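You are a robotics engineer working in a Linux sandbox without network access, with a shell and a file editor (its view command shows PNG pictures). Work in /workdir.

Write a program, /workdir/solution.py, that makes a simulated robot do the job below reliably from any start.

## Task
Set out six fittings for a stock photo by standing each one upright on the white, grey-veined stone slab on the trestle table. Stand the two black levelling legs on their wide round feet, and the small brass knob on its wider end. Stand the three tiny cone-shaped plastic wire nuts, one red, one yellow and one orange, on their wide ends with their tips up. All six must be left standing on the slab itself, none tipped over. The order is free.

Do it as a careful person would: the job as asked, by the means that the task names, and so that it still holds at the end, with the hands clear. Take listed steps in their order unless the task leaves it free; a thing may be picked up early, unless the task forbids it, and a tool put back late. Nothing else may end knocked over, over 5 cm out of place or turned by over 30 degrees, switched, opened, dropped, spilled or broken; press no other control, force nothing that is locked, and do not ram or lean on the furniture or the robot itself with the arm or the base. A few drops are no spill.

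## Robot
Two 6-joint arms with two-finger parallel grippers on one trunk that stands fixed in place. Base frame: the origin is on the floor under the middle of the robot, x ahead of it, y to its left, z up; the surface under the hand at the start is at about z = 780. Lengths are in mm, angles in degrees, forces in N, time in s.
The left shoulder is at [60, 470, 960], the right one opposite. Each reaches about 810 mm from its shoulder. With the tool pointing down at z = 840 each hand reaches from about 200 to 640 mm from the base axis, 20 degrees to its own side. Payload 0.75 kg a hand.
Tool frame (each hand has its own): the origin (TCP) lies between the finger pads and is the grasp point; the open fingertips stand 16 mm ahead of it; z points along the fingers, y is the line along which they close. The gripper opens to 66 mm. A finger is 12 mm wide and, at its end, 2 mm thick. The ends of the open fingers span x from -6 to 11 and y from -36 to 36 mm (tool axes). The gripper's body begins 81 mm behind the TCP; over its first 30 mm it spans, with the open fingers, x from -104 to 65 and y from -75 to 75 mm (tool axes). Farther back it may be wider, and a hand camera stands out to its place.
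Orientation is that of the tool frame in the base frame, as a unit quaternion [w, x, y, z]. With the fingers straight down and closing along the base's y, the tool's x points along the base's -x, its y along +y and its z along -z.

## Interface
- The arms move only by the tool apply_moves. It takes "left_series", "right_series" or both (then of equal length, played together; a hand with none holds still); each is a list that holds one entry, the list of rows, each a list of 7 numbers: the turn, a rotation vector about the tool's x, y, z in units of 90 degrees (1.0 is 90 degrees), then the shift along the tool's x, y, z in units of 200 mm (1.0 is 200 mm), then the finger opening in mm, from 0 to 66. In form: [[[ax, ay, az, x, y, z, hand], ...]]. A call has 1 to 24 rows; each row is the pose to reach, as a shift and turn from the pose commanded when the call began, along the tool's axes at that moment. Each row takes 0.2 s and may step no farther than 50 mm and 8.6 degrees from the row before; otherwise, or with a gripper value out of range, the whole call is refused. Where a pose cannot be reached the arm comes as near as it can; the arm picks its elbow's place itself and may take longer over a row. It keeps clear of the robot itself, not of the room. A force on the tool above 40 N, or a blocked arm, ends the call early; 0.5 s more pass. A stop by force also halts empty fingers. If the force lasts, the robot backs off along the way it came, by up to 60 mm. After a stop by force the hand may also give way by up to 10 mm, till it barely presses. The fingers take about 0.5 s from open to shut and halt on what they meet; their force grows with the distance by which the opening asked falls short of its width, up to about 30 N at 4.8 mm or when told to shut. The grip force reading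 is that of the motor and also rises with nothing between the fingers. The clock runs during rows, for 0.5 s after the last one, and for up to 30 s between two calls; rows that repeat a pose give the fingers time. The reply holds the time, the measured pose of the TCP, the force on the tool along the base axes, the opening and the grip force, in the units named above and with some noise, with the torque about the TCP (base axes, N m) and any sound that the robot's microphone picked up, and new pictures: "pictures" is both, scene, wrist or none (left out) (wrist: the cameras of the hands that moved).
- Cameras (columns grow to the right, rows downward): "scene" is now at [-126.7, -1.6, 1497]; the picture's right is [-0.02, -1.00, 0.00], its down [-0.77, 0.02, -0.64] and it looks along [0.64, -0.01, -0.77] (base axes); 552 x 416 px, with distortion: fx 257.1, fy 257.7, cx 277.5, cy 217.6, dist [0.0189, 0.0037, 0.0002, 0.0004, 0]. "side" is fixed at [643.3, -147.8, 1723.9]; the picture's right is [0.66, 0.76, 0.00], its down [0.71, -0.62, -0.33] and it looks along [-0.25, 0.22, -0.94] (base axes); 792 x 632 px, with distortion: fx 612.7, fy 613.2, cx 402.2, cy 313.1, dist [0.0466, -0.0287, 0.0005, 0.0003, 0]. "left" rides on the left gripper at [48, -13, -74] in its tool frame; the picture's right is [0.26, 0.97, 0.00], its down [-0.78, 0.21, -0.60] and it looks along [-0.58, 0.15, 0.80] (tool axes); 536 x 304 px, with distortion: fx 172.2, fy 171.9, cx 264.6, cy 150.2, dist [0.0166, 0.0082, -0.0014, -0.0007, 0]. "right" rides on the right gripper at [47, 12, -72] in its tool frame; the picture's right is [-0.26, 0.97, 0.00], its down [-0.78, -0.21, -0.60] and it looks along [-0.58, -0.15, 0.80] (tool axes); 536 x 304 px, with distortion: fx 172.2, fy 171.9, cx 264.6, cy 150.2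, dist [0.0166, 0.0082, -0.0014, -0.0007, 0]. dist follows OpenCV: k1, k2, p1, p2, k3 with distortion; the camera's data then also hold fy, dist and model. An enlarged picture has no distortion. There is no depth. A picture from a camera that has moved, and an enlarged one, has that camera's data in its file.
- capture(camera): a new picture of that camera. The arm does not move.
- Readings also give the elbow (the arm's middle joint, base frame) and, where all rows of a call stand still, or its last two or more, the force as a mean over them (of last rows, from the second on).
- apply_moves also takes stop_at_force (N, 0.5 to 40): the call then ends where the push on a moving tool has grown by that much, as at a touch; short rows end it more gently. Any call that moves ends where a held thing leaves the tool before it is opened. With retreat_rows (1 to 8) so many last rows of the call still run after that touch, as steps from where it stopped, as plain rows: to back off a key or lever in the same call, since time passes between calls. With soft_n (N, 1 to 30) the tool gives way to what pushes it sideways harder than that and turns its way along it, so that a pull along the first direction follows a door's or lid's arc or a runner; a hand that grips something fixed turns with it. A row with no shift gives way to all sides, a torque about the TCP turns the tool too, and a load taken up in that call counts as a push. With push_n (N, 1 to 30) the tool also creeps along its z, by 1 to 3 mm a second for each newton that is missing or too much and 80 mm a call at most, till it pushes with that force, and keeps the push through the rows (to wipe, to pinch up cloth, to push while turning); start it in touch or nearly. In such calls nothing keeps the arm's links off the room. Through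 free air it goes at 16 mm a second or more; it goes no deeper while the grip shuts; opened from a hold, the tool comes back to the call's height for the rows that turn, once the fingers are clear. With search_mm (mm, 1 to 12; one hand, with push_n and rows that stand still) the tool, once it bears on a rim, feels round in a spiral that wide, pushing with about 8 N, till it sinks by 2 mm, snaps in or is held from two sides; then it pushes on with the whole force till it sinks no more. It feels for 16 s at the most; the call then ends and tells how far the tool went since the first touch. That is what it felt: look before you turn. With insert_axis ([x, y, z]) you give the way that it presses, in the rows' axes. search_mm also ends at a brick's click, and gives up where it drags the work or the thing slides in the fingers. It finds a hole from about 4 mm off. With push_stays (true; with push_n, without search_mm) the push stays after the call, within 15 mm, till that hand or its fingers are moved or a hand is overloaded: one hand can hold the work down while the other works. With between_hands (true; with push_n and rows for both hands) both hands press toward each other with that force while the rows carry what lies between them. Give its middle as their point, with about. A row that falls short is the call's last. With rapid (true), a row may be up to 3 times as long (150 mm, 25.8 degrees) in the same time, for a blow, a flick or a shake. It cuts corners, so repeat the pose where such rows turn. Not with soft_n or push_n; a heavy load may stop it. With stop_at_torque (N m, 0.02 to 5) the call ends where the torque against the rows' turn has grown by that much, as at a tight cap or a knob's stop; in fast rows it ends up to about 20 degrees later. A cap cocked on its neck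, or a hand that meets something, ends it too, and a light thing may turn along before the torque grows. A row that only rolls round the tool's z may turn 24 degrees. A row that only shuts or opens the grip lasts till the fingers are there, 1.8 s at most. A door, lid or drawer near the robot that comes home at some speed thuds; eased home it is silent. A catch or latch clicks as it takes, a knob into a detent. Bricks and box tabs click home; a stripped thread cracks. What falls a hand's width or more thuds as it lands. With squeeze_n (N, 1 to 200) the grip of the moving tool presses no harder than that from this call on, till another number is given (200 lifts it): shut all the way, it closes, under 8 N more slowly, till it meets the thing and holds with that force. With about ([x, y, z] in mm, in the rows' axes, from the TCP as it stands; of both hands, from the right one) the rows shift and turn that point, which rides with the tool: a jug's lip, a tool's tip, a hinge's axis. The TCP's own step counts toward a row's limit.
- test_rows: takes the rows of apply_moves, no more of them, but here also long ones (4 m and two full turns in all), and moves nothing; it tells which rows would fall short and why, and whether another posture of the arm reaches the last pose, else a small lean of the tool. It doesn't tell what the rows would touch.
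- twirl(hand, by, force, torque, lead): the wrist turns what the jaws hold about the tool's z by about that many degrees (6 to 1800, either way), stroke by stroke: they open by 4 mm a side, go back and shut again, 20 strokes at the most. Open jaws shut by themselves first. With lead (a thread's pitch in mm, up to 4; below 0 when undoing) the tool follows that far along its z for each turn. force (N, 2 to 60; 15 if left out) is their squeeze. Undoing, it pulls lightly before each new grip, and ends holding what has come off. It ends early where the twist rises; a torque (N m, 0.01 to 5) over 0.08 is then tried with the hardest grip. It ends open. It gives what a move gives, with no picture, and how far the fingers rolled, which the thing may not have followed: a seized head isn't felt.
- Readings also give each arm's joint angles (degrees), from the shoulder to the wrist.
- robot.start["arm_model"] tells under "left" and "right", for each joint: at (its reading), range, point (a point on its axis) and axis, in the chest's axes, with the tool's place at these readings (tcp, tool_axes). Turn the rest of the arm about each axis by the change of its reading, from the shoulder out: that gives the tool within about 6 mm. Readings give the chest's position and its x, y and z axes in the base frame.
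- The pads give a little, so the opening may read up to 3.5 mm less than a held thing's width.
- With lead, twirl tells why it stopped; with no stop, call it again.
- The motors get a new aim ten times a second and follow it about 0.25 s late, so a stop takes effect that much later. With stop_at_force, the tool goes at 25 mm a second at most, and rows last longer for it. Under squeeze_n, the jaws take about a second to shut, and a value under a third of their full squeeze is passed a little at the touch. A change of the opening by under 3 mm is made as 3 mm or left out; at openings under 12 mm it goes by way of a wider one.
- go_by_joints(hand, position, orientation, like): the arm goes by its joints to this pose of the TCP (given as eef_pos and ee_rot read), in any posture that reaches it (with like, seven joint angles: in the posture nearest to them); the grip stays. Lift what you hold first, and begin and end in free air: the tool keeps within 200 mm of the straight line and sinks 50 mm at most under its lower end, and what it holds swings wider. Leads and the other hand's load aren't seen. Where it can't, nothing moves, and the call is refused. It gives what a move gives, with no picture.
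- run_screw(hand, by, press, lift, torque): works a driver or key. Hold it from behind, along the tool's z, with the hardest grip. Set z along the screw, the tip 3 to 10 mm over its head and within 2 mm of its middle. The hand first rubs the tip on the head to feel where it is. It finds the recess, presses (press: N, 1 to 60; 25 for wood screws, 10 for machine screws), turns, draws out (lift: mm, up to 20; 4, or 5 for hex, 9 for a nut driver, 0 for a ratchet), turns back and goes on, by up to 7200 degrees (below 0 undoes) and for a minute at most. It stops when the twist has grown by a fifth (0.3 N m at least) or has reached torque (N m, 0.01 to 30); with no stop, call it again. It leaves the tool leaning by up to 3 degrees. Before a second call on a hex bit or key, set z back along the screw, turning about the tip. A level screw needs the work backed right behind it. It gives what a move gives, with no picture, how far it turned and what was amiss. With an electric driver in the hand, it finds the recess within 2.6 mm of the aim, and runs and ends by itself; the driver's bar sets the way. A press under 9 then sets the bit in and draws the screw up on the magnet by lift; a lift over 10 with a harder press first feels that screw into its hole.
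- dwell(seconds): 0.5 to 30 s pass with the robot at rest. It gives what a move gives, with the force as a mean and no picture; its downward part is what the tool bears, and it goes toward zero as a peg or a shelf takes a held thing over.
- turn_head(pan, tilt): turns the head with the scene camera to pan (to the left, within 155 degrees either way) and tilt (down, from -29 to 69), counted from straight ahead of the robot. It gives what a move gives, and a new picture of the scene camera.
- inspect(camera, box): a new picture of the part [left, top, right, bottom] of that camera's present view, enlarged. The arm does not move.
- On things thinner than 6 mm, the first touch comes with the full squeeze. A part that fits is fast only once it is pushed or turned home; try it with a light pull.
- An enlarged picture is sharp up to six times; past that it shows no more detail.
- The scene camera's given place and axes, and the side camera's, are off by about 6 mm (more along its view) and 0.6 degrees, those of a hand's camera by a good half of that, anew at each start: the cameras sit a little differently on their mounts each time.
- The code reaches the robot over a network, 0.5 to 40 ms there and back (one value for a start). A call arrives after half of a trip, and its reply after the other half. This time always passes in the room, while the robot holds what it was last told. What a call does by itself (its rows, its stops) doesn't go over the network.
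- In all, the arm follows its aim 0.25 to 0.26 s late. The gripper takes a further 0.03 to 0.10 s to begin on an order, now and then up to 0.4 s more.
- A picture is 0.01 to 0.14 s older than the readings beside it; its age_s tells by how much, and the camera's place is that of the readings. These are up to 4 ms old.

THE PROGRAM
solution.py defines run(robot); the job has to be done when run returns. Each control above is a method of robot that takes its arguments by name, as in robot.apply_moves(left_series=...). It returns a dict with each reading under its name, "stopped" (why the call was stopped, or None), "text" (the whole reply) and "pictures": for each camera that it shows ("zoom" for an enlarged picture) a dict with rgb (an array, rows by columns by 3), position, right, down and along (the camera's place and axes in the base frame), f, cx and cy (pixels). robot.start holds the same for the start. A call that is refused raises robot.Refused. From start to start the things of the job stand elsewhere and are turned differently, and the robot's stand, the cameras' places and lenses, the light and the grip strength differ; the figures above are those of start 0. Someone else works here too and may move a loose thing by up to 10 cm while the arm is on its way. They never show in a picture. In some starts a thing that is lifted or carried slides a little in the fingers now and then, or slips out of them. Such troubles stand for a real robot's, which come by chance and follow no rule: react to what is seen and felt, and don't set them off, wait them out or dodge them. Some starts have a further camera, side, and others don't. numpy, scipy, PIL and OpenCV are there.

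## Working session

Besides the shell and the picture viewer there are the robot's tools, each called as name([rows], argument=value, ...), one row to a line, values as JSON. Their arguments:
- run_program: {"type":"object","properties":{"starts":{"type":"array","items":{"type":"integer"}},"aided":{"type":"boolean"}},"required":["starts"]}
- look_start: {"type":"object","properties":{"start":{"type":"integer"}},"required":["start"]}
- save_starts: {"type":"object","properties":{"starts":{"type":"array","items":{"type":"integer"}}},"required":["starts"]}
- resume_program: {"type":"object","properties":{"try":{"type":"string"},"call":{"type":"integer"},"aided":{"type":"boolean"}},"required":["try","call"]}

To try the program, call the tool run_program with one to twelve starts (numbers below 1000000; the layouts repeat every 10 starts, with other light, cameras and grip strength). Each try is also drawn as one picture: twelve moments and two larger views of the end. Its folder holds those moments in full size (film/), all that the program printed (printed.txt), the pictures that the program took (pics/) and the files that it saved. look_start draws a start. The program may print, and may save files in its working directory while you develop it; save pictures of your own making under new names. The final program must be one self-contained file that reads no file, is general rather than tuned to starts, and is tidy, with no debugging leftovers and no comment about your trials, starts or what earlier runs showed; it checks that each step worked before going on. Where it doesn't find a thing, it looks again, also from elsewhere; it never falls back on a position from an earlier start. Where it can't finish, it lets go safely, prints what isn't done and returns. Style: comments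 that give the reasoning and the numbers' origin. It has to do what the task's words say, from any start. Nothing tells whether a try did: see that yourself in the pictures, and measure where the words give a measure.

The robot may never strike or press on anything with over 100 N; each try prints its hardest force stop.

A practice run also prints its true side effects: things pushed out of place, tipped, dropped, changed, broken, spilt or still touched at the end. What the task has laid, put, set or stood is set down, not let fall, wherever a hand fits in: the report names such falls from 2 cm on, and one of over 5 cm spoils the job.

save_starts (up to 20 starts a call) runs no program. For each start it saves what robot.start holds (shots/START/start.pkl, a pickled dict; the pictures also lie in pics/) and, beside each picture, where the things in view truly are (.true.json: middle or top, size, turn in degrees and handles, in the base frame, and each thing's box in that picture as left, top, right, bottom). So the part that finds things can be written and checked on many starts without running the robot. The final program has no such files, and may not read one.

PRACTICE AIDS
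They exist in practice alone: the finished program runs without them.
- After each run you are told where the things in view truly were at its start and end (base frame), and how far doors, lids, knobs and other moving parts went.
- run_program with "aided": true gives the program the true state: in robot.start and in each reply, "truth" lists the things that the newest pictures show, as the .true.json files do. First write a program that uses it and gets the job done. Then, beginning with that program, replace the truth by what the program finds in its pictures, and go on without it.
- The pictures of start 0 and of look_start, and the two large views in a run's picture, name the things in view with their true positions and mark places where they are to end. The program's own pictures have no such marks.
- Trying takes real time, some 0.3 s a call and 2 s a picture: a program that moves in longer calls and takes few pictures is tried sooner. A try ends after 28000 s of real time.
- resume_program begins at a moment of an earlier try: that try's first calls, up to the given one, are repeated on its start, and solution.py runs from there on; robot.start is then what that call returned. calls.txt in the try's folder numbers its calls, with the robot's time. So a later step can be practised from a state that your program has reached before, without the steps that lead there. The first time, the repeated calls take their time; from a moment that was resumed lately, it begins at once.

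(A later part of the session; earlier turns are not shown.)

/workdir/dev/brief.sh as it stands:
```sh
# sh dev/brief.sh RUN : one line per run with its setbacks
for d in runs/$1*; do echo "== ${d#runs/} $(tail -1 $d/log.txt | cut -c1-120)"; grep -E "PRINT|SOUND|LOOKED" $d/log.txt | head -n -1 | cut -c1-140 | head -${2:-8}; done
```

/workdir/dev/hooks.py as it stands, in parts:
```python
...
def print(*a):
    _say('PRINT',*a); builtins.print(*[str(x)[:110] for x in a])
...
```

run_program(starts=[100,101,102,103,104,105,106,107,108,109])

```text
start 100: the program ran to its end; ended at 316 s after 295 calls; force stops 0; side effects: none; picture: runs/018_start100/film.png
truly, at the start (base frame, mm): levelling leg middle [432.0, 266.0, 825.0], turned 84.0 degrees; quartz sample slab middle [613.0, 82.0, 790.0], turned -83.0 degrees; levelling leg middle [638.0, 380.0, 825.0], turned -98.0 degrees; brass cabinet knob middle [525.0, -192.0, 794.0], turned -102.0 degrees; red wire nut middle [463.0, 133.0, 792.0], turned 146.0 degrees; yellow wire nut middle [435.0, 20.0, 792.0], turned -162.0 degrees; orange wire nut middle [427.0, -58.0, 792.0], turned 23.0 degrees
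truly, at the end (base frame, mm): levelling leg middle [591.0, 35.0, 845.0], turned 156.0 degrees; quartz sample slab middle [613.0, 82.0, 790.0], turned -83.0 degrees; levelling leg middle [641.0, 194.0, 845.0], turned -115.0 degrees; brass cabinet knob middle [569.0, -63.0, 814.0], turned -95.0 degrees; red wire nut middle [564.0, 114.0, 812.0], turned 143.0 degrees; yellow wire nut middle [557.0, 160.0, 812.0], turned 149.0 degrees; orange wire nut middle [534.0, 217.0, 812.0], turned 60.0 degrees; magazine slide middle [390.0, 569.0, 816.0], slid to 0.0 (shut 0.0, open 125.0); magazine catch middle [324.0, 581.0, 816.0], turned to -0.0 degrees (shut 0.0, open 90.0); air hose coupler middle [348.0, 700.0, 854.0], turned -90.0 degrees; air coupler lock sleeve middle [348.0, 700.0, 853.0], turned to 0.0 degrees (shut 0.0, open 60.0); safety nose middle [519.0, 536.0, 810.0], slid to -0.0 (shut 0.0, open 6.0); nailer magazine middle [409.0, 569.0, 795.0], slid to -0.0 (shut 0.0, open 0.0); nailer trigger middle [466.0, 660.0, 809.0], slid to -0.0 (shut 0.0, open 6.0); brad nailer middle [439.0, 638.0, 808.0], turned -90.0 degrees
truly, parts that move: magazine slide slides from 0 (shut) to 125 (open) mm: 0 at the start, 0 to 0 on the way, 0 at the end; magazine catch turns from 0 (shut) to 90 (open) degrees: -0 at the start, -0 to -0 on the way, -0 at the end; safety nose slides from 0 (shut) to 6 (open) mm: -0 at the start, -0 to -0 on the way, -0 at the end; air coupler lock sleeve turns from 0 (shut) to 60 (open) degrees: 0 at the start, 0 to 0 on the way, 0 at the end; nailer magazine slides from 0 (shut) to 0 (open) mm: -0 at the start, -0 to -0 on the way, -0 at the end; nailer trigger slides from 0 (shut) to 6 (open) mm: -0 at the start, -0 to -0 on the way, -0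 at the end; orbit sander battery latch turns from 0 (shut) to 22 (open) degrees: 0 at the start, 0 to 0 on the way, 0 at the end; orbit sander switch turns from -25 (shut) to 25 (open) degrees: -25 at the start, -25 to -25 on the way, -25 at the end
the levelling leg is not where it was
All six fittings stand on the slab.

start 101: the program ran to its end; ended at 307 s after 291 calls; force stops 0; side effects: none; picture: runs/018_start101/film.png
truly, at the start (base frame, mm): levelling leg middle [341.0, 26.0, 825.0], turned -173.0 degrees; quartz sample slab middle [577.0, 62.0, 790.0], turned 89.0 degrees; levelling leg middle [369.0, 323.0, 825.0], turned 177.0 degrees; brass cabinet knob middle [436.0, -55.0, 794.0], turned 159.0 degrees; red wire nut middle [418.0, 73.0, 792.0], turned 20.0 degrees; yellow wire nut middle [340.0, -115.0, 792.0], turned -130.0 degrees; orange wire nut middle [384.0, -179.0, 792.0], turned -46.0 degrees; magazine slide middle [390.0, 519.0, 816.0], slid to 0.0 (shut 0.0, open 125.0); magazine catch middle [324.0, 531.0, 816.0], turned to -0.0 degrees (shut 0.0, open 90.0); nailer magazine middle [410.0, 519.0, 795.0], slid to -0.0 (shut 0.0, open 0.0)
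truly, at the end (base frame, mm): levelling leg middle [551.0, 64.0, 845.0], turned -159.0 degrees; quartz sample slab middle [577.0, 62.0, 790.0], turned 89.0 degrees; levelling leg middle [554.0, 174.0, 845.0], turned -180.0 degrees; brass cabinet knob middle [534.0, -16.0, 814.0], turned 159.0 degrees; red wire nut middle [503.0, 221.0, 812.0], turned -49.0 degrees; yellow wire nut middle [527.0, -69.0, 812.0], turned -140.0 degrees; orange wire nut middle [621.0, -69.0, 812.0], turned -144.0 degrees; air hose coupler middle [348.0, 650.0, 854.0], turned -90.0 degrees; air coupler lock sleeve middle [348.0, 650.0, 853.0], turned to 0.0 degrees (shut 0.0, open 60.0); magazine slide middle [390.0, 519.0, 816.0], slid to 0.0 (shut 0.0, open 125.0); magazine catch middle [324.0, 531.0, 816.0], turned to -0.0 degrees (shut 0.0, open 90.0); nailer trigger middle [466.0, 610.0, 809.0], slid to -0.0 (shut 0.0, open 6.0); nailer magazine middle [410.0, 519.0, 795.0], slid to -0.0 (shut 0.0, open 0.0); brad nailer middle [439.0, 588.0, 808.0], turned -90.0 degrees; safety nose middle [519.0, 486.0, 810.0], slid to -0.0 (shut 0.0, open 6.0); spare strip of brads middle [634.0, 350.0, 782.0], turned -180.0 degrees
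truly, parts that move: magazine slide slides from 0 (shut) to 125 (open) mm: 0 at the start, 0 to 0 on the way, 0 at the end; magazine catch turns from 0 (shut) to 90 (open) degrees: -0 at the start, -0 to -0 on the way, -0 at the end; nailer magazine slides from 0 (shut) to 0 (open) mm: -0 at the start, -0 to -0 on the way, -0 at the end; air coupler lock sleeve turns from 0 (shut) to 60 (open) degrees: 0 at the start, 0 to 0 on the way, 0 at the end; nailer trigger slides from 0 (shut) to 6 (open) mm: -0 at the start, -0 to -0 on the way, -0 at the end; safety nose slides from 0 (shut) to 6 (open) mm: -0 at the start, -0 to -0 on the way, -0 at the end; orbit sander battery latch turns from 0 (shut) to 22 (open) degrees: 0 at the start, 0 to 0 on the way, 0 at the end
All six fittings stand on the slab.

start 102: the program ran to its end; ended at 351 s after 333 calls; force stops 0; side effects: none; picture: runs/018_start102/film.png
truly, at the start (base frame, mm): levelling leg middle [359.0, 257.0, 825.0], turned 26.0 degrees; quartz sample slab middle [640.0, 60.0, 790.0], turned 90.0 degrees; levelling leg middle [422.0, 356.0, 825.0], turned -153.0 degrees; brass cabinet knob middle [457.0, -225.0, 794.0], turned -100.0 degrees; red wire nut middle [513.0, 195.0, 792.0], turned 48.0 degrees; yellow wire nut middle [555.0, -193.0, 792.0], turned 138.0 degrees; orange wire nut middle [335.0, -53.0, 792.0], turned -56.0 degrees; spare strip of brads middle [700.0, 360.0, 782.0], turned -180.0 degrees; magazine slide middle [389.0, 619.0, 816.0], slid to 0.0 (shut 0.0, open 125.0); safety nose middle [519.0, 586.0, 810.0], slid to -0.0 (shut 0.0, open 6.0); strip of brads middle [419.0, 620.0, 810.0], turned 90.0 degrees; nailer magazine middle [409.0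, 619.0, 795.0], slid to -0.0 (shut 0.0, open 0.0); magazine catch middle [324.0, 631.0, 816.0], turned to -0.0 degrees (shut 0.0, open 90.0)
truly, at the end (base frame, mm): levelling leg middle [595.0, 43.0, 845.0], turned -79.0 degrees; quartz sample slab middle [640.0, 60.0, 790.0], turned 90.0 degrees; levelling leg middle [613.0, 154.0, 845.0], turned 158.0 degrees; brass cabinet knob middle [599.0, -48.0, 814.0], turned -3.0 degrees; red wire nut middle [576.0, 203.0, 812.0], turned -25.0 degrees; yellow wire nut middle [563.0, -98.0, 812.0], turned -147.0 degrees; orange wire nut middle [560.0, 98.0, 812.0], turned -35.0 degrees; magazine slide middle [389.0, 619.0, 816.0], slid to 0.0 (shut 0.0, open 125.0); strip of brads middle [419.0, 620.0, 810.0], turned 90.0 degrees; safety nose middle [519.0, 586.0, 810.0], slid to -0.0 (shut 0.0, open 6.0); magazine catch middle [324.0, 631.0, 816.0], turned to -0.0 degrees (shut 0.0, open 90.0); nailer magazine middle [409.0, 619.0, 795.0], slid to -0.0 (shut 0.0, open 0.0); air hose coupler middle [348.0, 750.0, 854.0], turned -90.0 degrees; air coupler lock sleeve middle [348.0, 750.0, 853.0], turned to 0.0 degrees (shut 0.0, open 60.0); nailer trigger middle [466.0, 710.0, 809.0], slid to -0.0 (shut 0.0, open 6.0); brad nailer middle [439.0, 688.0, 808.0], turned -90.0 degrees
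truly, parts that move: magazine slide slides from 0 (shut) to 125 (open) mm: 0 at the start, 0 to 0 on the way, 0 at the end; safety nose slides from 0 (shut) to 6 (open) mm: -0 at the start, -0 to -0 on the way, -0 at the end; nailer magazine slides from 0 (shut) to 0 (open) mm: -0 at the start, -0 to -0 on the way, -0 at the end; magazine catch turns from 0 (shut) to 90 (open) degrees: -0 at the start, -0 to -0 on the way, -0 at the end; air coupler lock sleeve turns from 0 (shut) to 60 (open) degrees: 0 at the start, 0 to 0 on the way, 0 at the end; nailer trigger slides from 0 (shut) to 6 (open) mm: -0 at the start, -0 to -0 on the way, -0 at the end; orbit sander battery latch turns from 0 (shut) to 22 (open) degrees: 0 at the start, 0 to 0 on the way, 0 at the end
stopped in row 11 (left hand): the held thing left the tool; the commanded pose is now the measured one
the levelling leg is no longer before the fingers
All six fittings stand on the slab.

start 103: the program ran to its end; ended at 321 s after 307 calls; force stops 0; side effects: none; picture: runs/018_start103/film.png
truly, at the start (base frame, mm): levelling leg middle [434.0, 77.0, 825.0], turned 59.0 degrees; quartz sample slab middle [663.0, 97.0, 790.0], turned 92.0 degrees; levelling leg middle [419.0, 275.0, 825.0], turned 160.0 degrees; brass cabinet knob middle [563.0, -219.0, 794.0], turned 3.0 degrees; red wire nut middle [325.0, 38.0, 792.0], turned -16.0 degrees; yellow wire nut middle [438.0, -120.0, 792.0], turned 13.0 degrees; orange wire nut middle [324.0, -103.0, 792.0], turned -116.0 degrees
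truly, at the end (base frame, mm): levelling leg middle [620.0, 80.0, 845.0], turned -16.0 degrees; quartz sample slab middle [663.0, 97.0, 790.0], turned 92.0 degrees; levelling leg middle [632.0, 188.0, 845.0], turned 153.0 degrees; brass cabinet knob middle [611.0, 0.0, 814.0], turned 87.0 degrees; red wire nut middle [596.0, 239.0, 812.0], turned -3.0 degrees; yellow wire nut middle [606.0, -53.0, 812.0], turned 38.0 degrees; orange wire nut middle [583.0, 134.0, 812.0], turned -36.0 degrees; magazine slide middle [390.0, 569.0, 816.0], slid to 0.0 (shut 0.0, open 125.0); strip of brads middle [419.0, 570.0, 810.0], turned 90.0 degrees; magazine catch middle [324.0, 581.0, 816.0], turned to -0.0 degrees (shut 0.0, open 90.0); air hose coupler middle [348.0, 700.0, 854.0], turned -90.0 degrees; air coupler lock sleeve middle [348.0, 700.0, 853.0], turned to 0.0 degrees (shut 0.0, open 60.0); nailer magazine middle [410.0, 569.0, 795.0], slid to -0.0 (shut 0.0, open 0.0); nailer trigger middle [466.0, 660.0, 809.0], slid to -0.0 (shut 0.0, open 6.0); brad nailer middle [439.0, 638.0, 808.0], turned -90.0 degrees
truly, parts that move: magazine slide slides from 0 (shut) to 125 (open) mm: 0 at the start, 0 to 0 on the way, 0 at the end; magazine catch turns from 0 (shut) to 90 (open) degrees: -0 at the start, -0 to -0 on the way, -0 at the end; air coupler lock sleeve turns from 0 (shut) to 60 (open) degrees: 0 at the start, 0 to 0 on the way, 0 at the end; nailer magazine slides from 0 (shut) to 0 (open) mm: -0 at the start, -0 to -0 on the way, -0 at the end; nailer trigger slides from 0 (shut) to 6 (open) mm: -0 at the start, -0 to -0 on the way, -0 at the end; safety nose slides from 0 (shut) to 6 (open) mm: -0 at the start, -0 to -0 on the way, -0 at the end; orbit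 sander battery latch turns from 0 (shut) to 22 (open) degrees: 0 at the start, 0 to 0 on the way, 0 at the end; orbit sander switch turns from -25 (shut) to 25 (open) degrees: -25 at the start, -25 to -25 on the way, -25 at the end
the levelling leg is no longer before the fingers
All six fittings stand on the slab.

start 104: the program ran to its end; ended at 329 s after 305 calls; force stops 0; side effects: none; picture: runs/018_start104/film.png
truly, at the start (base frame, mm): levelling leg middle [419.0, 132.0, 825.0], turned -33.0 degrees; quartz sample slab middle [659.0, 84.0, 790.0], turned -93.0 degrees; levelling leg middle [504.0, 330.0, 825.0], turned 114.0 degrees; brass cabinet knob middle [589.0, -171.0, 794.0], turned 78.0 degrees; red wire nut middle [488.0, 143.0, 792.0], turned -61.0 degrees; yellow wire nut middle [386.0, -124.0, 792.0], turned -54.0 degrees; orange wire nut middle [409.0, -17.0, 792.0], turned -171.0 degrees
truly, at the end (base frame, mm): levelling leg middle [639.0, 162.0, 845.0], turned 73.0 degrees; quartz sample slab middle [659.0, 84.0, 790.0], turned -93.0 degrees; levelling leg middle [630.0, 55.0, 845.0], turned -173.0 degrees; brass cabinet knob middle [598.0, -7.0, 814.0], turned 151.0 degrees; red wire nut middle [602.0, 230.0, 812.0], turned -25.0 degrees; yellow wire nut middle [682.0, 225.0, 812.0], turned -37.0 degrees; orange wire nut middle [587.0, -56.0, 812.0], turned -145.0 degrees; magazine slide middle [440.0, 619.0, 816.0], slid to 0.0 (shut 0.0, open 125.0); magazine catch middle [374.0, 631.0, 816.0], turned to -0.0 degrees (shut 0.0, open 90.0); strip of brads middle [469.0, 620.0, 810.0], turned 90.0 degrees; nailer magazine middle [460.0, 619.0, 795.0], slid to -0.0 (shut 0.0, open 0.0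); air hose coupler middle [398.0, 750.0, 854.0], turned -90.0 degrees; air coupler lock sleeve middle [398.0, 750.0, 853.0], turned to 0.0 degrees (shut 0.0, open 60.0); safety nose middle [569.0, 586.0, 810.0], slid to -0.0 (shut 0.0, open 6.0); nailer trigger middle [516.0, 710.0, 809.0], slid to -0.0 (shut 0.0, open 6.0); brad nailer middle [489.0, 688.0, 808.0], turned -90.0 degrees
truly, parts that move: magazine slide slides from 0 (shut) to 125 (open) mm: 0 at the start, 0 to 0 on the way, 0 at the end; magazine catch turns from 0 (shut) to 90 (open) degrees: -0 at the start, -0 to -0 on the way, -0 at the end; nailer magazine slides from 0 (shut) to 0 (open) mm: -0 at the start, -0 to -0 on the way, -0 at the end; air coupler lock sleeve turns from 0 (shut) to 60 (open) degrees: 0 at the start, 0 to 0 on the way, 0 at the end; safety nose slides from 0 (shut) to 6 (open) mm: -0 at the start, -0 to -0 on the way, -0 at the end; nailer trigger slides from 0 (shut) to 6 (open) mm: -0 at the start, -0 to -0 on the way, -0 at the end; orbit sander battery latch turns from 0 (shut) to 22 (open) degrees: 0 at the start, 0 to 0 on the way, 0 at the end
All six fittings stand on the slab.

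start 105: the program ran to its end; ended at 309 s after 288 calls; force stops 0; side effects: none; picture: runs/018_start105/film.png
truly, at the start (base frame, mm): levelling leg middle [493.0, 318.0, 825.0], turned 101.0 degrees; quartz sample slab middle [640.0, 182.0, 790.0], turned 90.0 degrees; levelling leg middle [349.0, 380.0, 825.0], turned 102.0 degrees; brass cabinet knob middle [505.0, -103.0, 794.0], turned -12.0 degrees; red wire nut middle [369.0, 233.0, 792.0], turned -111.0 degrees; yellow wire nut middle [356.0, 26.0, 792.0], turned -132.0 degrees; orange wire nut middle [311.0, 62.0, 792.0], turned -49.0 degrees; safety nose middle [519.0, 586.0, 810.0], slid to -0.0 (shut 0.0, open 6.0); magazine slide middle [390.0, 619.0, 816.0], slid to 0.0 (shut 0.0, open 125.0); nailer magazine middle [410.0, 619.0, 795.0], slid to -0.0 (shut 0.0, open 0.0); magazine catch middle [324.0, 631.0, 816.0], turned to -0.0 degrees (shut 0.0, open 90.0); spare strip of brads middle [700.0, 482.0, 782.0], turned -180.0 degrees; nailer trigger middle [466.0, 710.0, 809.0], slid to -0.0 (shut 0.0, open 6.0); brad nailer middle [439.0, 688.0, 808.0], turned -90.0 degrees; air hose coupler middle [348.0, 750.0, 854.0], turned -90.0 degrees; air coupler lock sleeve middle [348.0, 750.0, 853.0], turned to 0.0 degrees (shut 0.0, open 60.0)
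truly, at the end (base frame, mm): levelling leg middle [596.0, 289.0, 845.0], turned 101.0 degrees; quartz sample slab middle [640.0, 182.0, 790.0], turned 90.0 degrees; levelling leg middle [682.0, 229.0, 845.0], turned 4.0 degrees; brass cabinet knob middle [679.0, 134.0, 814.0], turned 16.0 degrees; red wire nut middle [578.0, 219.0, 812.0], turned -71.0 degrees; yellow wire nut middle [594.0, 175.0, 812.0], turned -29.0 degrees; orange wire nut middle [594.0, 99.0, 812.0], turned -36.0 degrees; magazine slide middle [390.0, 619.0, 816.0], slid to 0.0 (shut 0.0, open 125.0); safety nose middle [519.0, 586.0, 810.0], slid to -0.0 (shut 0.0, open 6.0); magazine catch middle [324.0, 631.0, 816.0], turned to -0.0 degrees (shut 0.0, open 90.0); nailer magazine middle [410.0, 619.0, 795.0], slid to -0.0 (shut 0.0, open 0.0); air hose coupler middle [348.0, 750.0, 854.0], turned -90.0 degrees; air coupler lock sleeve middle [348.0, 750.0, 853.0], turned to 0.0 degrees (shut 0.0, open 60.0); nailer trigger middle [466.0, 710.0, 809.0], slid to -0.0 (shut 0.0, open 6.0); brad nailer middle [439.0, 688.0, 808.0], turned -90.0 degrees; spare strip of brads middle [700.0, 482.0, 782.0], turned -180.0 degrees
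truly, parts that move: safety nose slides from 0 (shut) to 6 (open) mm: -0 at the start, -0 to -0 on the way, -0 at the end; magazine slide slides from 0 (shut) to 125 (open) mm: 0 at the start, 0 to 0 on the way, 0 at the end; nailer magazine slides from 0 (shut) to 0 (open) mm: -0 at the start, -0 to -0 on the way, -0 at the end; magazine catch turns from 0 (shut) to 90 (open) degrees: -0 at the start, -0 to -0 on the way, -0 at the end; nailer trigger slides from 0 (shut) to 6 (open) mm: -0 at the start, -0 to -0 on the way, -0 at the end; air coupler lock sleeve turns from 0 (shut) to 60 (open) degrees: 0 at the start, 0 to 0 on the way, 0 at the end; orbit sander battery latch turns from 0 (shut) to 22 (open) degrees: 0 at the start, 0 to 0 on the way, 0 at the end; orbit sander switch turns from -25 (shut) to 25 (open) degrees: -25 at the start, -25 to -25 on the way, -25 at the end
All six fittings stand on the slab.

start 106: the program ran to its end; ended at 316 s after 295 calls; force stops 0; side effects: none; picture: runs/018_start106/film.png
truly, at the start (base frame, mm): levelling leg middle [438.0, 57.0, 825.0], turned -155.0 degrees; quartz sample slab middle [640.0, 64.0, 790.0], turned 90.0 degrees; levelling leg middle [421.0, 347.0, 825.0], turned 160.0 degrees; brass cabinet knob middle [645.0, -202.0, 794.0], turned -70.0 degrees; red wire nut middle [470.0, -62.0, 792.0], turned -30.0 degrees; yellow wire nut middle [393.0, -181.0, 792.0], turned -48.0 degrees; orange wire nut middle [504.0, -12.0, 792.0], turned 12.0 degrees
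truly, at the end (base frame, mm): levelling leg middle [681.0, 139.0, 845.0], turned -172.0 degrees; quartz sample slab middle [640.0, 64.0, 790.0], turned 90.0 degrees; levelling leg middle [595.0, 49.0, 845.0], turned 50.0 degrees; brass cabinet knob middle [649.0, -76.0, 814.0], turned -101.0 degrees; red wire nut middle [579.0, -80.0, 812.0], turned 34.0 degrees; yellow wire nut middle [596.0, -43.0, 812.0], turned -140.0 degrees; orange wire nut middle [591.0, 191.0, 812.0], turned -5.0 degrees; magazine slide middle [390.0, 619.0, 816.0], slid to 0.0 (shut 0.0, open 125.0); strip of brads middle [419.0, 620.0, 810.0], turned 90.0 degrees; safety nose middle [519.0, 586.0, 810.0], slid to -0.0 (shut 0.0, open 6.0); magazine catch middle [324.0, 631.0, 816.0], turned to -0.0 degrees (shut 0.0, open 90.0); nailer magazine middle [410.0, 619.0, 795.0], slid to -0.0 (shut 0.0, open 0.0); air hose coupler middle [348.0, 750.0, 854.0], turned -90.0 degrees; air coupler lock sleeve middle [348.0, 750.0, 853.0], turned to 0.0 degrees (shut 0.0, open 60.0); nailer trigger middle [466.0, 710.0, 809.0], slid to -0.0 (shut 0.0, open 6.0); brad nailer middle [439.0, 688.0, 808.0], turned -90.0 degrees
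truly, parts that move: magazine slide slides from 0 (shut) to 125 (open) mm: 0 at the start, 0 to 0 on the way, 0 at the end; safety nose slides from 0 (shut) to 6 (open) mm: -0 at the start, -0 to -0 on the way, -0 at the end; magazine catch turns from 0 (shut) to 90 (open) degrees: -0 at the start, -0 to -0 on the way, -0 at the end; nailer magazine slides from 0 (shut) to 0 (open) mm: -0 at the start, -0 to -0 on the way, -0 at the end; air coupler lock sleeve turns from 0 (shut) to 60 (open) degrees: 0 at the start, 0 to 0 on the way, 0 at the end; nailer trigger slides from 0 (shut) to 6 (open) mm: -0 at the start, -0 to -0 on the way, -0 at the end; orbit sander battery latch turns from 0 (shut) to 22 (open) degrees: 0 at the start, 0 to 0 on the way, 0 at the end; orbit sander switch turns from -25 (shut) to 25 (open) degrees: -25 at the start, -25 to -25 on the way, -25 at the end
All six fittings stand on the slab.

start 107: the program ran to its end; ended at 328 s after 302 calls; force stops 0; side effects: none; picture: runs/018_start107/film.png
truly, at the start (base frame, mm): levelling leg middle [372.0, 230.0, 825.0], turned 49.0 degrees; quartz sample slab middle [588.0, 97.0, 790.0], turned 85.0 degrees; levelling leg middle [438.0, 455.0, 825.0], turned 107.0 degrees; brass cabinet knob middle [554.0, -188.0, 794.0], turned 157.0 degrees; red wire nut middle [422.0, 120.0, 792.0], turned 16.0 degrees; yellow wire nut middle [449.0, -143.0, 792.0], turned 28.0 degrees; orange wire nut middle [324.0, 71.0, 792.0], turned -176.0 degrees; spare strip of brads middle [652.0, 400.0, 782.0], turned -180.0 degrees; safety nose middle [519.0, 536.0, 810.0], slid to -0.0 (shut 0.0, open 6.0); magazine slide middle [390.0, 569.0, 816.0], slid to 0.0 (shut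 0.0, open 125.0); strip of brads middle [419.0, 570.0, 810.0], turned 90.0 degrees; nailer magazine middle [410.0, 569.0, 795.0], slid to -0.0 (shut 0.0, open 0.0); magazine catch middle [324.0, 581.0, 816.0], turned to -0.0 degrees (shut 0.0, open 90.0)
truly, at the end (base frame, mm): levelling leg middle [561.0, 80.0, 845.0], turned 37.0 degrees; quartz sample slab middle [588.0, 97.0, 790.0], turned 85.0 degrees; levelling leg middle [638.0, 215.0, 845.0], turned 76.0 degrees; brass cabinet knob middle [616.0, -32.0, 814.0], turned -140.0 degrees; red wire nut middle [548.0, 167.0, 812.0], turned -12.0 degrees; yellow wire nut middle [530.0, -28.0, 812.0], turned 42.0 degrees; orange wire nut middle [537.0, 244.0, 812.0], turned 174.0 degrees; magazine slide middle [390.0, 569.0, 816.0], slid to 0.0 (shut 0.0, open 125.0); strip of brads middle [419.0, 570.0, 810.0], turned 90.0 degrees; magazine catch middle [324.0, 581.0, 816.0], turned to -0.0 degrees (shut 0.0, open 90.0); air hose coupler middle [348.0, 700.0, 854.0], turned -90.0 degrees; air coupler lock sleeve middle [348.0, 700.0, 853.0], turned to 0.0 degrees (shut 0.0, open 60.0); safety nose middle [519.0, 536.0, 810.0], slid to -0.0 (shut 0.0, open 6.0); nailer magazine middle [410.0, 569.0, 795.0], slid to -0.0 (shut 0.0, open 0.0); nailer trigger middle [466.0, 660.0, 809.0], slid to -0.0 (shut 0.0, open 6.0); brad nailer middle [439.0, 638.0, 808.0], turned -90.0 degrees
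truly, parts that move: safety nose slides from 0 (shut) to 6 (open) mm: -0 at the start, -0 to -0 on the way, -0 at the end; magazine slide slides from 0 (shut) to 125 (open) mm: 0 at the start, 0 to 0 on the way, 0 at the end; nailer magazine slides from 0 (shut) to 0 (open) mm: -0 at the start, -0 to -0 on the way, -0 at the end; magazine catch turns from 0 (shut) to 90 (open) degrees: -0 at the start, -0 to -0 on the way, -0 at the end; air coupler lock sleeve turns from 0 (shut) to 60 (open) degrees: 0 at the start, 0 to 0 on the way, 0 at the end; nailer trigger slides from 0 (shut) to 6 (open) mm: -0 at the start, -0 to -0 on the way, -0 at the end; orbit sander battery latch turns from 0 (shut) to 22 (open) degrees: 0 at the start, 0 to 0 on the way, 0 at the end; orbit sander switch turns from -25 (shut) to 25 (open) degrees: -25 at the start, -25 to -25 on the way, -25 at the end
the brass knob is no longer before the fingers
All six fittings stand on the slab.

start 108: the program ran to its end; ended at 325 s after 309 calls; force stops 0; side effects: none; picture: runs/018_start108/film.png
truly, at the start (base frame, mm): levelling leg middle [366.0, 64.0, 825.0], turned 76.0 degrees; quartz sample slab middle [661.0, -86.0, 790.0], turned 84.0 degrees; levelling leg middle [476.0, 187.0, 825.0], turned -98.0 degrees; brass cabinet knob middle [536.0, -375.0, 794.0], turned -108.0 degrees; red wire nut middle [469.0, -261.0, 792.0], turned 137.0 degrees; yellow wire nut middle [490.0, -359.0, 792.0], turned 148.0 degrees; orange wire nut middle [345.0, -185.0, 792.0], turned 163.0 degrees; magazine slide middle [390.0, 419.0, 816.0], slid to 0.0 (shut 0.0, open 125.0); safety nose middle [519.0, 386.0, 810.0], slid to -0.0 (shut 0.0, open 6.0);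 strip of brads middle [419.0, 420.0, 810.0], turned 90.0 degrees; magazine catch middle [324.0, 431.0, 816.0], turned to -0.0 degrees (shut 0.0, open 90.0); nailer magazine middle [410.0, 419.0, 795.0], slid to -0.0 (shut 0.0, open 0.0); spare strip of brads middle [700.0, 163.0, 782.0], turned -180.0 degrees
truly, at the end (base frame, mm): levelling leg middle [633.0, -87.0, 845.0], turned 59.0 degrees; quartz sample slab middle [661.0, -86.0, 790.0], turned 84.0 degrees; levelling leg middle [632.0, 43.0, 845.0], turned -22.0 degrees; brass cabinet knob middle [653.0, -226.0, 814.0], turned -107.0 degrees; red wire nut middle [690.0, -192.0, 812.0], turned -149.0 degrees; yellow wire nut middle [603.0, -180.0, 812.0], turned -152.0 degrees; orange wire nut middle [582.0, -224.0, 812.0], turned -154.0 degrees; air hose coupler middle [348.0, 550.0, 854.0], turned -90.0 degrees; air coupler lock sleeve middle [348.0, 550.0, 853.0], turned to 0.0 degrees (shut 0.0, open 60.0); nailer trigger middle [466.0, 510.0, 809.0], slid to -0.0 (shut 0.0, open 6.0); brad nailer middle [439.0, 488.0, 808.0], turned -90.0 degrees; magazine slide middle [390.0, 419.0, 816.0], slid to 0.0 (shut 0.0, open 125.0); strip of brads middle [419.0, 420.0, 810.0], turned 90.0 degrees; magazine catch middle [324.0, 431.0, 816.0], turned to -0.0 degrees (shut 0.0, open 90.0); nailer magazine middle [410.0, 419.0, 795.0], slid to -0.0 (shut 0.0, open 0.0); safety nose middle [519.0, 386.0, 810.0], slid to -0.0 (shut 0.0, open 6.0)
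truly, parts that move: magazine slide slides from 0 (shut) to 125 (open) mm: 0 at the start, 0 to 0 on the way, 0 at the end; safety nose slides from 0 (shut) to 6 (open) mm: -0 at the start, -0 to -0 on the way, -0 at the end; magazine catch turns from 0 (shut) to 90 (open) degrees: -0 at the start, -0 to -0 on the way, -0 at the end; nailer magazine slides from 0 (shut) to 0 (open) mm: -0 at the start, -0 to -0 on the way, -0 at the end; air coupler lock sleeve turns from 0 (shut) to 60 (open) degrees: 0 at the start, 0 to 0 on the way, 0 at the end; nailer trigger slides from 0 (shut) to 6 (open) mm: -0 at the start, -0 to -0 on the way, -0 at the end; orbit sander battery latch turns from 0 (shut) to 22 (open) degrees: 0 at the start, 0 to 0 on the way, 0 at the end; orbit sander switch turns from -25 (shut) to 25 (open) degrees: -25 at the start, -25 to -25 on the way, -25 at the end
All six fittings stand on the slab.

start 109: the program ran to its end; ended at 309 s after 295 calls; force stops 0; side effects: none; picture: runs/018_start109/film.png
truly, at the start (base frame, mm): levelling leg middle [410.0, 333.0, 825.0], turned 145.0 degrees; quartz sample slab middle [573.0, 150.0, 790.0], turned 90.0 degrees; levelling leg middle [336.0, 485.0, 825.0], turned 174.0 degrees; brass cabinet knob middle [404.0, -115.0, 794.0], turned 179.0 degrees; red wire nut middle [325.0, 176.0, 792.0], turned -108.0 degrees; yellow wire nut middle [438.0, -20.0, 792.0], turned 74.0 degrees; orange wire nut middle [356.0, -90.0, 792.0], turned -83.0 degrees
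truly, at the end (base frame, mm): levelling leg middle [548.0, 151.0, 845.0], turned 126.0 degrees; quartz sample slab middle [573.0, 150.0, 790.0], turned 90.0 degrees; levelling leg middle [597.0, 261.0, 845.0], turned 151.0 degrees; brass cabinet knob middle [615.0, 57.0, 814.0], turned -166.0 degrees; red wire nut middle [510.0, 294.0, 812.0], turned -42.0 degrees; yellow wire nut middle [526.0, 38.0, 812.0], turned 44.0 degrees; orange wire nut middle [510.0, 218.0, 812.0], turned -30.0 degrees; magazine slide middle [389.0, 619.0, 816.0], slid to 0.0 (shut 0.0, open 125.0); safety nose middle [519.0, 586.0, 810.0], slid to -0.0 (shut 0.0, open 6.0); magazine catch middle [324.0, 631.0, 816.0], turned to -0.0 degrees (shut 0.0, open 90.0); nailer magazine middle [409.0, 619.0, 795.0], slid to -0.0 (shut 0.0, open 0.0); air hose coupler middle [348.0, 750.0, 854.0], turned -90.0 degrees; air coupler lock sleeve middle [348.0, 750.0, 853.0], turned to 0.0 degrees (shut 0.0, open 60.0); nailer trigger middle [466.0, 710.0, 809.0], slid to -0.0 (shut 0.0, open 6.0); brad nailer middle [439.0, 688.0, 808.0], turned -90.0 degrees; spare strip of brads middle [633.0, 450.0, 782.0], turned -180.0 degrees
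truly, parts that move: magazine slide slides from 0 (shut) to 125 (open) mm: 0 at the start, 0 to 0 on the way, 0 at the end; safety nose slides from 0 (shut) to 6 (open) mm: -0 at the start, -0 to -0 on the way, -0 at the end; magazine catch turns from 0 (shut) to 90 (open) degrees: -0 at the start, -0 to -0 on the way, -0 at the end; nailer magazine slides from 0 (shut) to 0 (open) mm: -0 at the start, -0 to -0 on the way, -0 at the end; air coupler lock sleeve turns from 0 (shut) to 60 (open) degrees: 0 at the start, 0 to 0 on the way, 0 at the end; nailer trigger slides from 0 (shut) to 6 (open) mm: -0 at the start, -0 to -0 on the way, -0 at the end; orbit sander battery latch turns from 0 (shut) to 22 (open) degrees: 0 at the start, 0 to 0 on the way, 0 at the end
All six fittings stand on the slab.
```

```bash
cd /workdir; sh dev/brief.sh 018
```

```text
== 018_start100 [295|316s] PRINT All six fittings stand on the slab.
[121|129s] PRINT the levelling leg is not where it was
[295|316s] LOOKED ROUND ['lev', 'red', 'lev', 'bra', 'ora', 'yel']
== 018_start101 [291|307s] PRINT All six fittings stand on the slab.
[291|307s] LOOKED ROUND ['lev', 'lev', 'yel', 'red', 'bra', 'ora']
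== 018_start102 [333|351s] PRINT All six fittings stand on the slab.
[51|49s] PRINT stopped in row 11 (left hand): the held thing left the tool; the commanded pose is now the measured one
[66|66s] PRINT the levelling leg is no longer before the fingers
[333|351s] LOOKED ROUND ['lev', 'red', 'bra', 'lev', 'yel', 'ora']
== 018_start103 [307|321s] PRINT All six fittings stand on the slab.
[42|37s] PRINT the levelling leg is no longer before the fingers
[307|321s] LOOKED ROUND ['lev', 'lev', 'yel', 'red', 'ora', 'bra']
== 018_start104 [305|329s] PRINT All six fittings stand on the slab.
[305|329s] LOOKED ROUND ['lev', 'lev', 'yel', 'ora', 'red', 'bra']
== 018_start105 [288|309s] PRINT All six fittings stand on the slab.
[288|309s] LOOKED ROUND ['lev', 'ora', 'yel', 'lev', 'bra', 'red']
== 018_start106 [295|316s] PRINT All six fittings stand on the slab.
[295|316s] LOOKED ROUND ['yel', 'lev', 'red', 'bra', 'ora', 'lev']
== 018_start107 [302|328s] PRINT All six fittings stand on the slab.
[205|224s] PRINT the brass knob is no longer before the fingers
[302|328s] LOOKED ROUND ['lev', 'yel', 'red', 'lev', 'ora', 'bra']
== 018_start108 [309|325s] PRINT All six fittings stand on the slab.
[309|325s] LOOKED ROUND ['lev', 'yel', 'ora', 'red', 'lev', 'bra']
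== 018_start109 [295|309s] PRINT All six fittings stand on the slab.
[295|309s] LOOKED ROUND ['lev', 'lev', 'yel', 'red', 'bra', 'ora']
```

```bash
cd /workdir && sed -n '/^\[3[0-9]|/,/^\[9[0-9]|/p' runs/018_start102/log.txt | cut -c1-190 | head -40; for r in 100 103 107; do echo == $r; grep -B4 -A2 "PRINT the" runs/018_start$r/log.txt | cut -c1-190; done; cat > dev/stats.py <<'E'
import re,glob,sys,numpy as np
for kind in ('leg','knob','nut'):
    att=[];miss=[];W=[];low=[];wing=[];slide=[]
    for f in sorted(sum((glob.glob(f'/workdir/runs/{a}*/log.txt') for a in sys.argv[1:]),[])):
        for blk in open(f).read().split('MOVE ')[1:]:
            if kind not in blk.split(' lean')[0]: continue
            pre=blk.split('fingers 0 ->')
            if len(pre)<2 or 'PRINT' in pre[0]: continue
            fo=re.findall(r'miss (\[.*?\]) z ([\d.]+) wing (-?\d+)',pre[0]); att.append((len(fo)-1)//2); miss.append(eval(fo[-1][0])); wing.append(90-abs(int(fo[-1][2]))); W.append(float(pre[1].split()[0]))
            h=re.findall(r'hold w ([\d.]+) ([-\d.]+) grip (\[.*?\]) tilt ([\d.]+) low ([\d.]+)',blk)
            if len(h)>=3: low.append(float(h[-1][4])); slide.append([np.linalg.norm(eval(h[-1][2])),float(h[-1][3]),min(float(x[1]) for x in h)])
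    p=lambda x:np.percentile(x,[0,10,50,90,100],axis=0).round(1).T.tolist()
    print(kind,len(att),'attempts',np.bincount(att),'miss',p(np.linalg.norm(miss,axis=1)),'w',p(W),'\n   low',p(low),'slide,tilt,score',p(slide),'wing',p(wing) if kind=='nut' else '')
E
python3 dev/stats.py 018
```

```text
[37|22s] SURVEY slab [645.0, 65.0] lev(365,261)0.95 lev(428,360)0.95 red(518,199)0.94 ora(340,-46)0.91 yel(559,-186)0.90 bra(462,-218)0.87
[39|33s]   fingers 51 -> 51.0 0.0
[40|33s]   again lev raw [-6.5, -0.3, 0.7] [-2.8, -0.3, 1.6] 0.96 tilt 0.2 
[40|33s] MOVE levelling leg left lean 24/24 from [426.0, 360.0] to [620.0, 157.0, 800.0] q [22.0, 6.0, 131.0, -23.0, 23.0, 49.0] [29.0, 46.0, 57.0, 2.0, 52.0, 2.0] way 2
[42|35s]   follow [0.6, 0.2, -0.1] 0.95 miss [-0.3, 0.4, 50.3] z 780.5 wing 88
[44|37s]   follow [0.8, 0.3, -0.3] 0.89 miss [-0.1, 1.2, 17.0] z 780.1 wing 89
[46|39s]   follow [0.3, 0.1, 0.1] 0.86 miss [-0.3, 0.6, 0.1] z 780.3 wing -89
[47|42s]   fingers 0 -> 26.8 16.0
[49|44s]   hold w 26.7 0.97 grip [0.8, -0.6, 0.6] tilt 0.6 low 812.3 F [-2.0, 0.1, -7.2] 
[50|48s] STOPPED stopped in row 11 (left hand): the held thing left the tool; the commanded pose is now the measured one
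[51|49s] PRINT stopped in row 11 (left hand): the held thing left the tool; the commanded pose is now the measured one
[61|53s] SURVEY slab [645.0, 65.0] lev(365,262)0.95 lev(516,278)0.94 red(518,199)0.94 ora(340,-46)0.92 yel(559,-186)0.90 bra(462,-218)0.88
[63|63s]   fingers 51 -> 50.8 0.0
[64|63s]   again lev raw [-1.9, -0.2, 0.9] [-1.0, -0.3, 0.9] 0.98 tilt 0.8 
[64|63s] MOVE levelling leg left lean 31/31 from [365.0, 262.0] to [603.0, 80.0, 800.0] q [51.0, 19.0, 113.0, -31.0, 62.0, 128.0] [36.0, 48.0, 56.0, 2.0, 44.0, 2.0] way 2
[66|66s] PRINT the levelling leg is no longer before the fingers
[76|70s] SURVEY slab [645.0, 65.0] lev(361,317)0.96 red(518,199)0.95 lev(516,278)0.94 ora(340,-46)0.91 yel(559,-186)0.90 bra(462,-218)0.87
[78|80s]   fingers 51 -> 50.8 0.0
[79|80s]   again lev raw [0.3, -0.3, 1.3] [0.1, -0.2, 1.2] 0.98 tilt 0.2 
[79|80s] MOVE levelling leg left lean 24/24 from [517.0, 278.0] to [620.0, 157.0, 800.0] q [23.0, 21.0, 106.0, 2.0, 28.0, 2.0] [29.0, 46.0, 57.0, 3.0, 52.0, 2.0] way 2
[81|82s]   follow [0.1, -0.1, -0.0] 0.98 miss [0.5, 0.7, 50.5] z 779.8 wing -61
[83|85s]   follow [-0.0, 0.2, -0.1] 0.97 miss [-0.5, 0.6, 16.1] z 779.5 wing -60
[85|86s]   follow [0.1, -0.1, 0.1] 0.96 miss [-0.4, -0.4, 0.0] z 779.5 wing -59
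[86|90s]   fingers 0 -> 25.1 12.5
[88|92s]   hold w 25.1 0.98 grip [0.3, -0.1, 0.6] tilt 0.2 low 812.4 F [5.1, -0.9, -1.0] 
[90|96s]   hold w 25.0 0.87 grip [0.0, -0.1, 0.2] tilt 0.4 low 816.2 F [2.5, 0.1, -0.3] 
== 100
[115|112s] SURVEY slab [601.0, 86.0] ora(415,-54)0.96 lev(419,269)0.95 yel(423,23)0.94 lev*(629,198)0.93 bra(514,-187)0.90 red*(550,118)0.89
[117|124s]   fingers 51 -> 51.3 0.1
[118|124s]   again lev raw [3.0, 1.5, 2.8] [1.4, 1.2, 0.5] 0.98 tilt 0.9 
[120|129s]   fingers 51 -> 51.3 0.0
[121|129s] PRINT the levelling leg is not where it was
[130|131s] SURVEY slab [601.0, 86.0] ora(415,-54)0.96 lev(414,321)0.95 yel(423,23)0.95 lev*(628,198)0.94 bra(514,-187)0.90 red*(550,118)0.89
[132|142s]   fingers 51 -> 51.3 0.0
== 103
[37|22s] SURVEY slab [659.0, 97.0] lev(428,79)0.95 lev(416,277)0.95 ora(316,-98)0.92 yel(429,-116)0.91 red(318,41)0.90 bra(554,-216)0.80
[39|35s]   fingers 51 -> 51.0 0.1
[40|35s]   again lev raw [5.2, 0.2, -0.6] [2.1, -0.3, -0.9] 0.95 tilt 0.4 
[40|35s] MOVE levelling leg left lean 24/24 from [431.0, 79.0] to [630.0, 189.0, 800.0] q [46.0, 29.0, 92.0, 1.0, 34.0, -1.0] [26.0, 47.0, 55.0, 1.0, 53.0, -1.0] way 2
[42|37s] PRINT the levelling leg is no longer before the fingers
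[52|41s] SURVEY slab [659.0, 97.0] lev(352,119)0.95 lev(416,277)0.95 ora(316,-98)0.92 yel(429,-116)0.91 red(318,41)0.90 bra(554,-216)0.80
[54|51s]   fingers 51 -> 51.0 0.0
== 107
[200|210s] SURVEY slab [593.0, 96.0] ora(328,69)0.95 lev*(567,80)0.93 lev*(642,215)0.93 red*(550,166)0.88 bra(561,-187)0.87 yel*(534,-27)0.84
[202|220s]   fingers 42 -> 41.5 0.0
[203|220s]   again bra raw [-0.7, -0.9, 1.5] [-0.3, -0.3, 0.6] 0.92 tilt 0.3 
[203|220s] MOVE brass knob right lean 45/45 from [561.0, -187.0] to [624.0, -29.0, 800.0] q [44.0, 52.0, 66.0, -49.0, 68.0, 108.0] [38.0, 56.0, 55.0, 1.0, 25.0, 0.0] way 2
[205|224s] PRINT the brass knob is no longer before the fingers
[215|229s] SURVEY slab [593.0, 97.0] ora(328,69)0.96 lev*(567,80)0.94 lev*(643,215)0.93 red*(550,167)0.88 bra(634,-242)0.86 yel*(534,-26)0.85
[217|239s]   fingers 38 -> 37.8 0.0
leg 21 attempts [ 0 13  7  1] miss [0.3, 0.6, 0.9, 1.7, 2.0] w [23.8, 23.8, 26.4, 27.1, 27.2] 
   low [797.7, 798.4, 799.1, 799.9, 800.2] slide,tilt,score [[0.4, 0.5, 1.0, 2.5, 10.6], [0.0, 0.1, 0.6, 1.0, 2.0], [0.6, 0.7, 0.9, 0.9, 1.0]] wing 
knob 10 attempts [0 5 5] miss [0.5, 0.9, 1.2, 1.9, 1.9] w [15.9, 16.0, 16.8, 16.9, 16.9] 
   low [797.7, 797.9, 799.2, 800.3, 800.5] slide,tilt,score [[0.2, 0.4, 1.3, 2.5, 3.2], [0.8, 1.5, 2.8, 4.0, 5.1], [0.6, 0.8, 0.8, 1.0, 1.0]] wing 
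nut 30 attempts [ 0 19 11] miss [0.4, 0.4, 1.1, 1.7, 2.1] w [10.7, 10.9, 11.2, 12.4, 15.6] 
   low [794.4, 798.6, 799.3, 801.0, 802.3] slide,tilt,score [[0.2, 0.5, 1.4, 2.5, 4.6], [0.4, 0.6, 1.0, 1.8, 6.4], [0.6, 0.7, 0.9, 1.0, 1.0]] wing [1.0, 1.0, 5.0, 13.5, 89.0]
```

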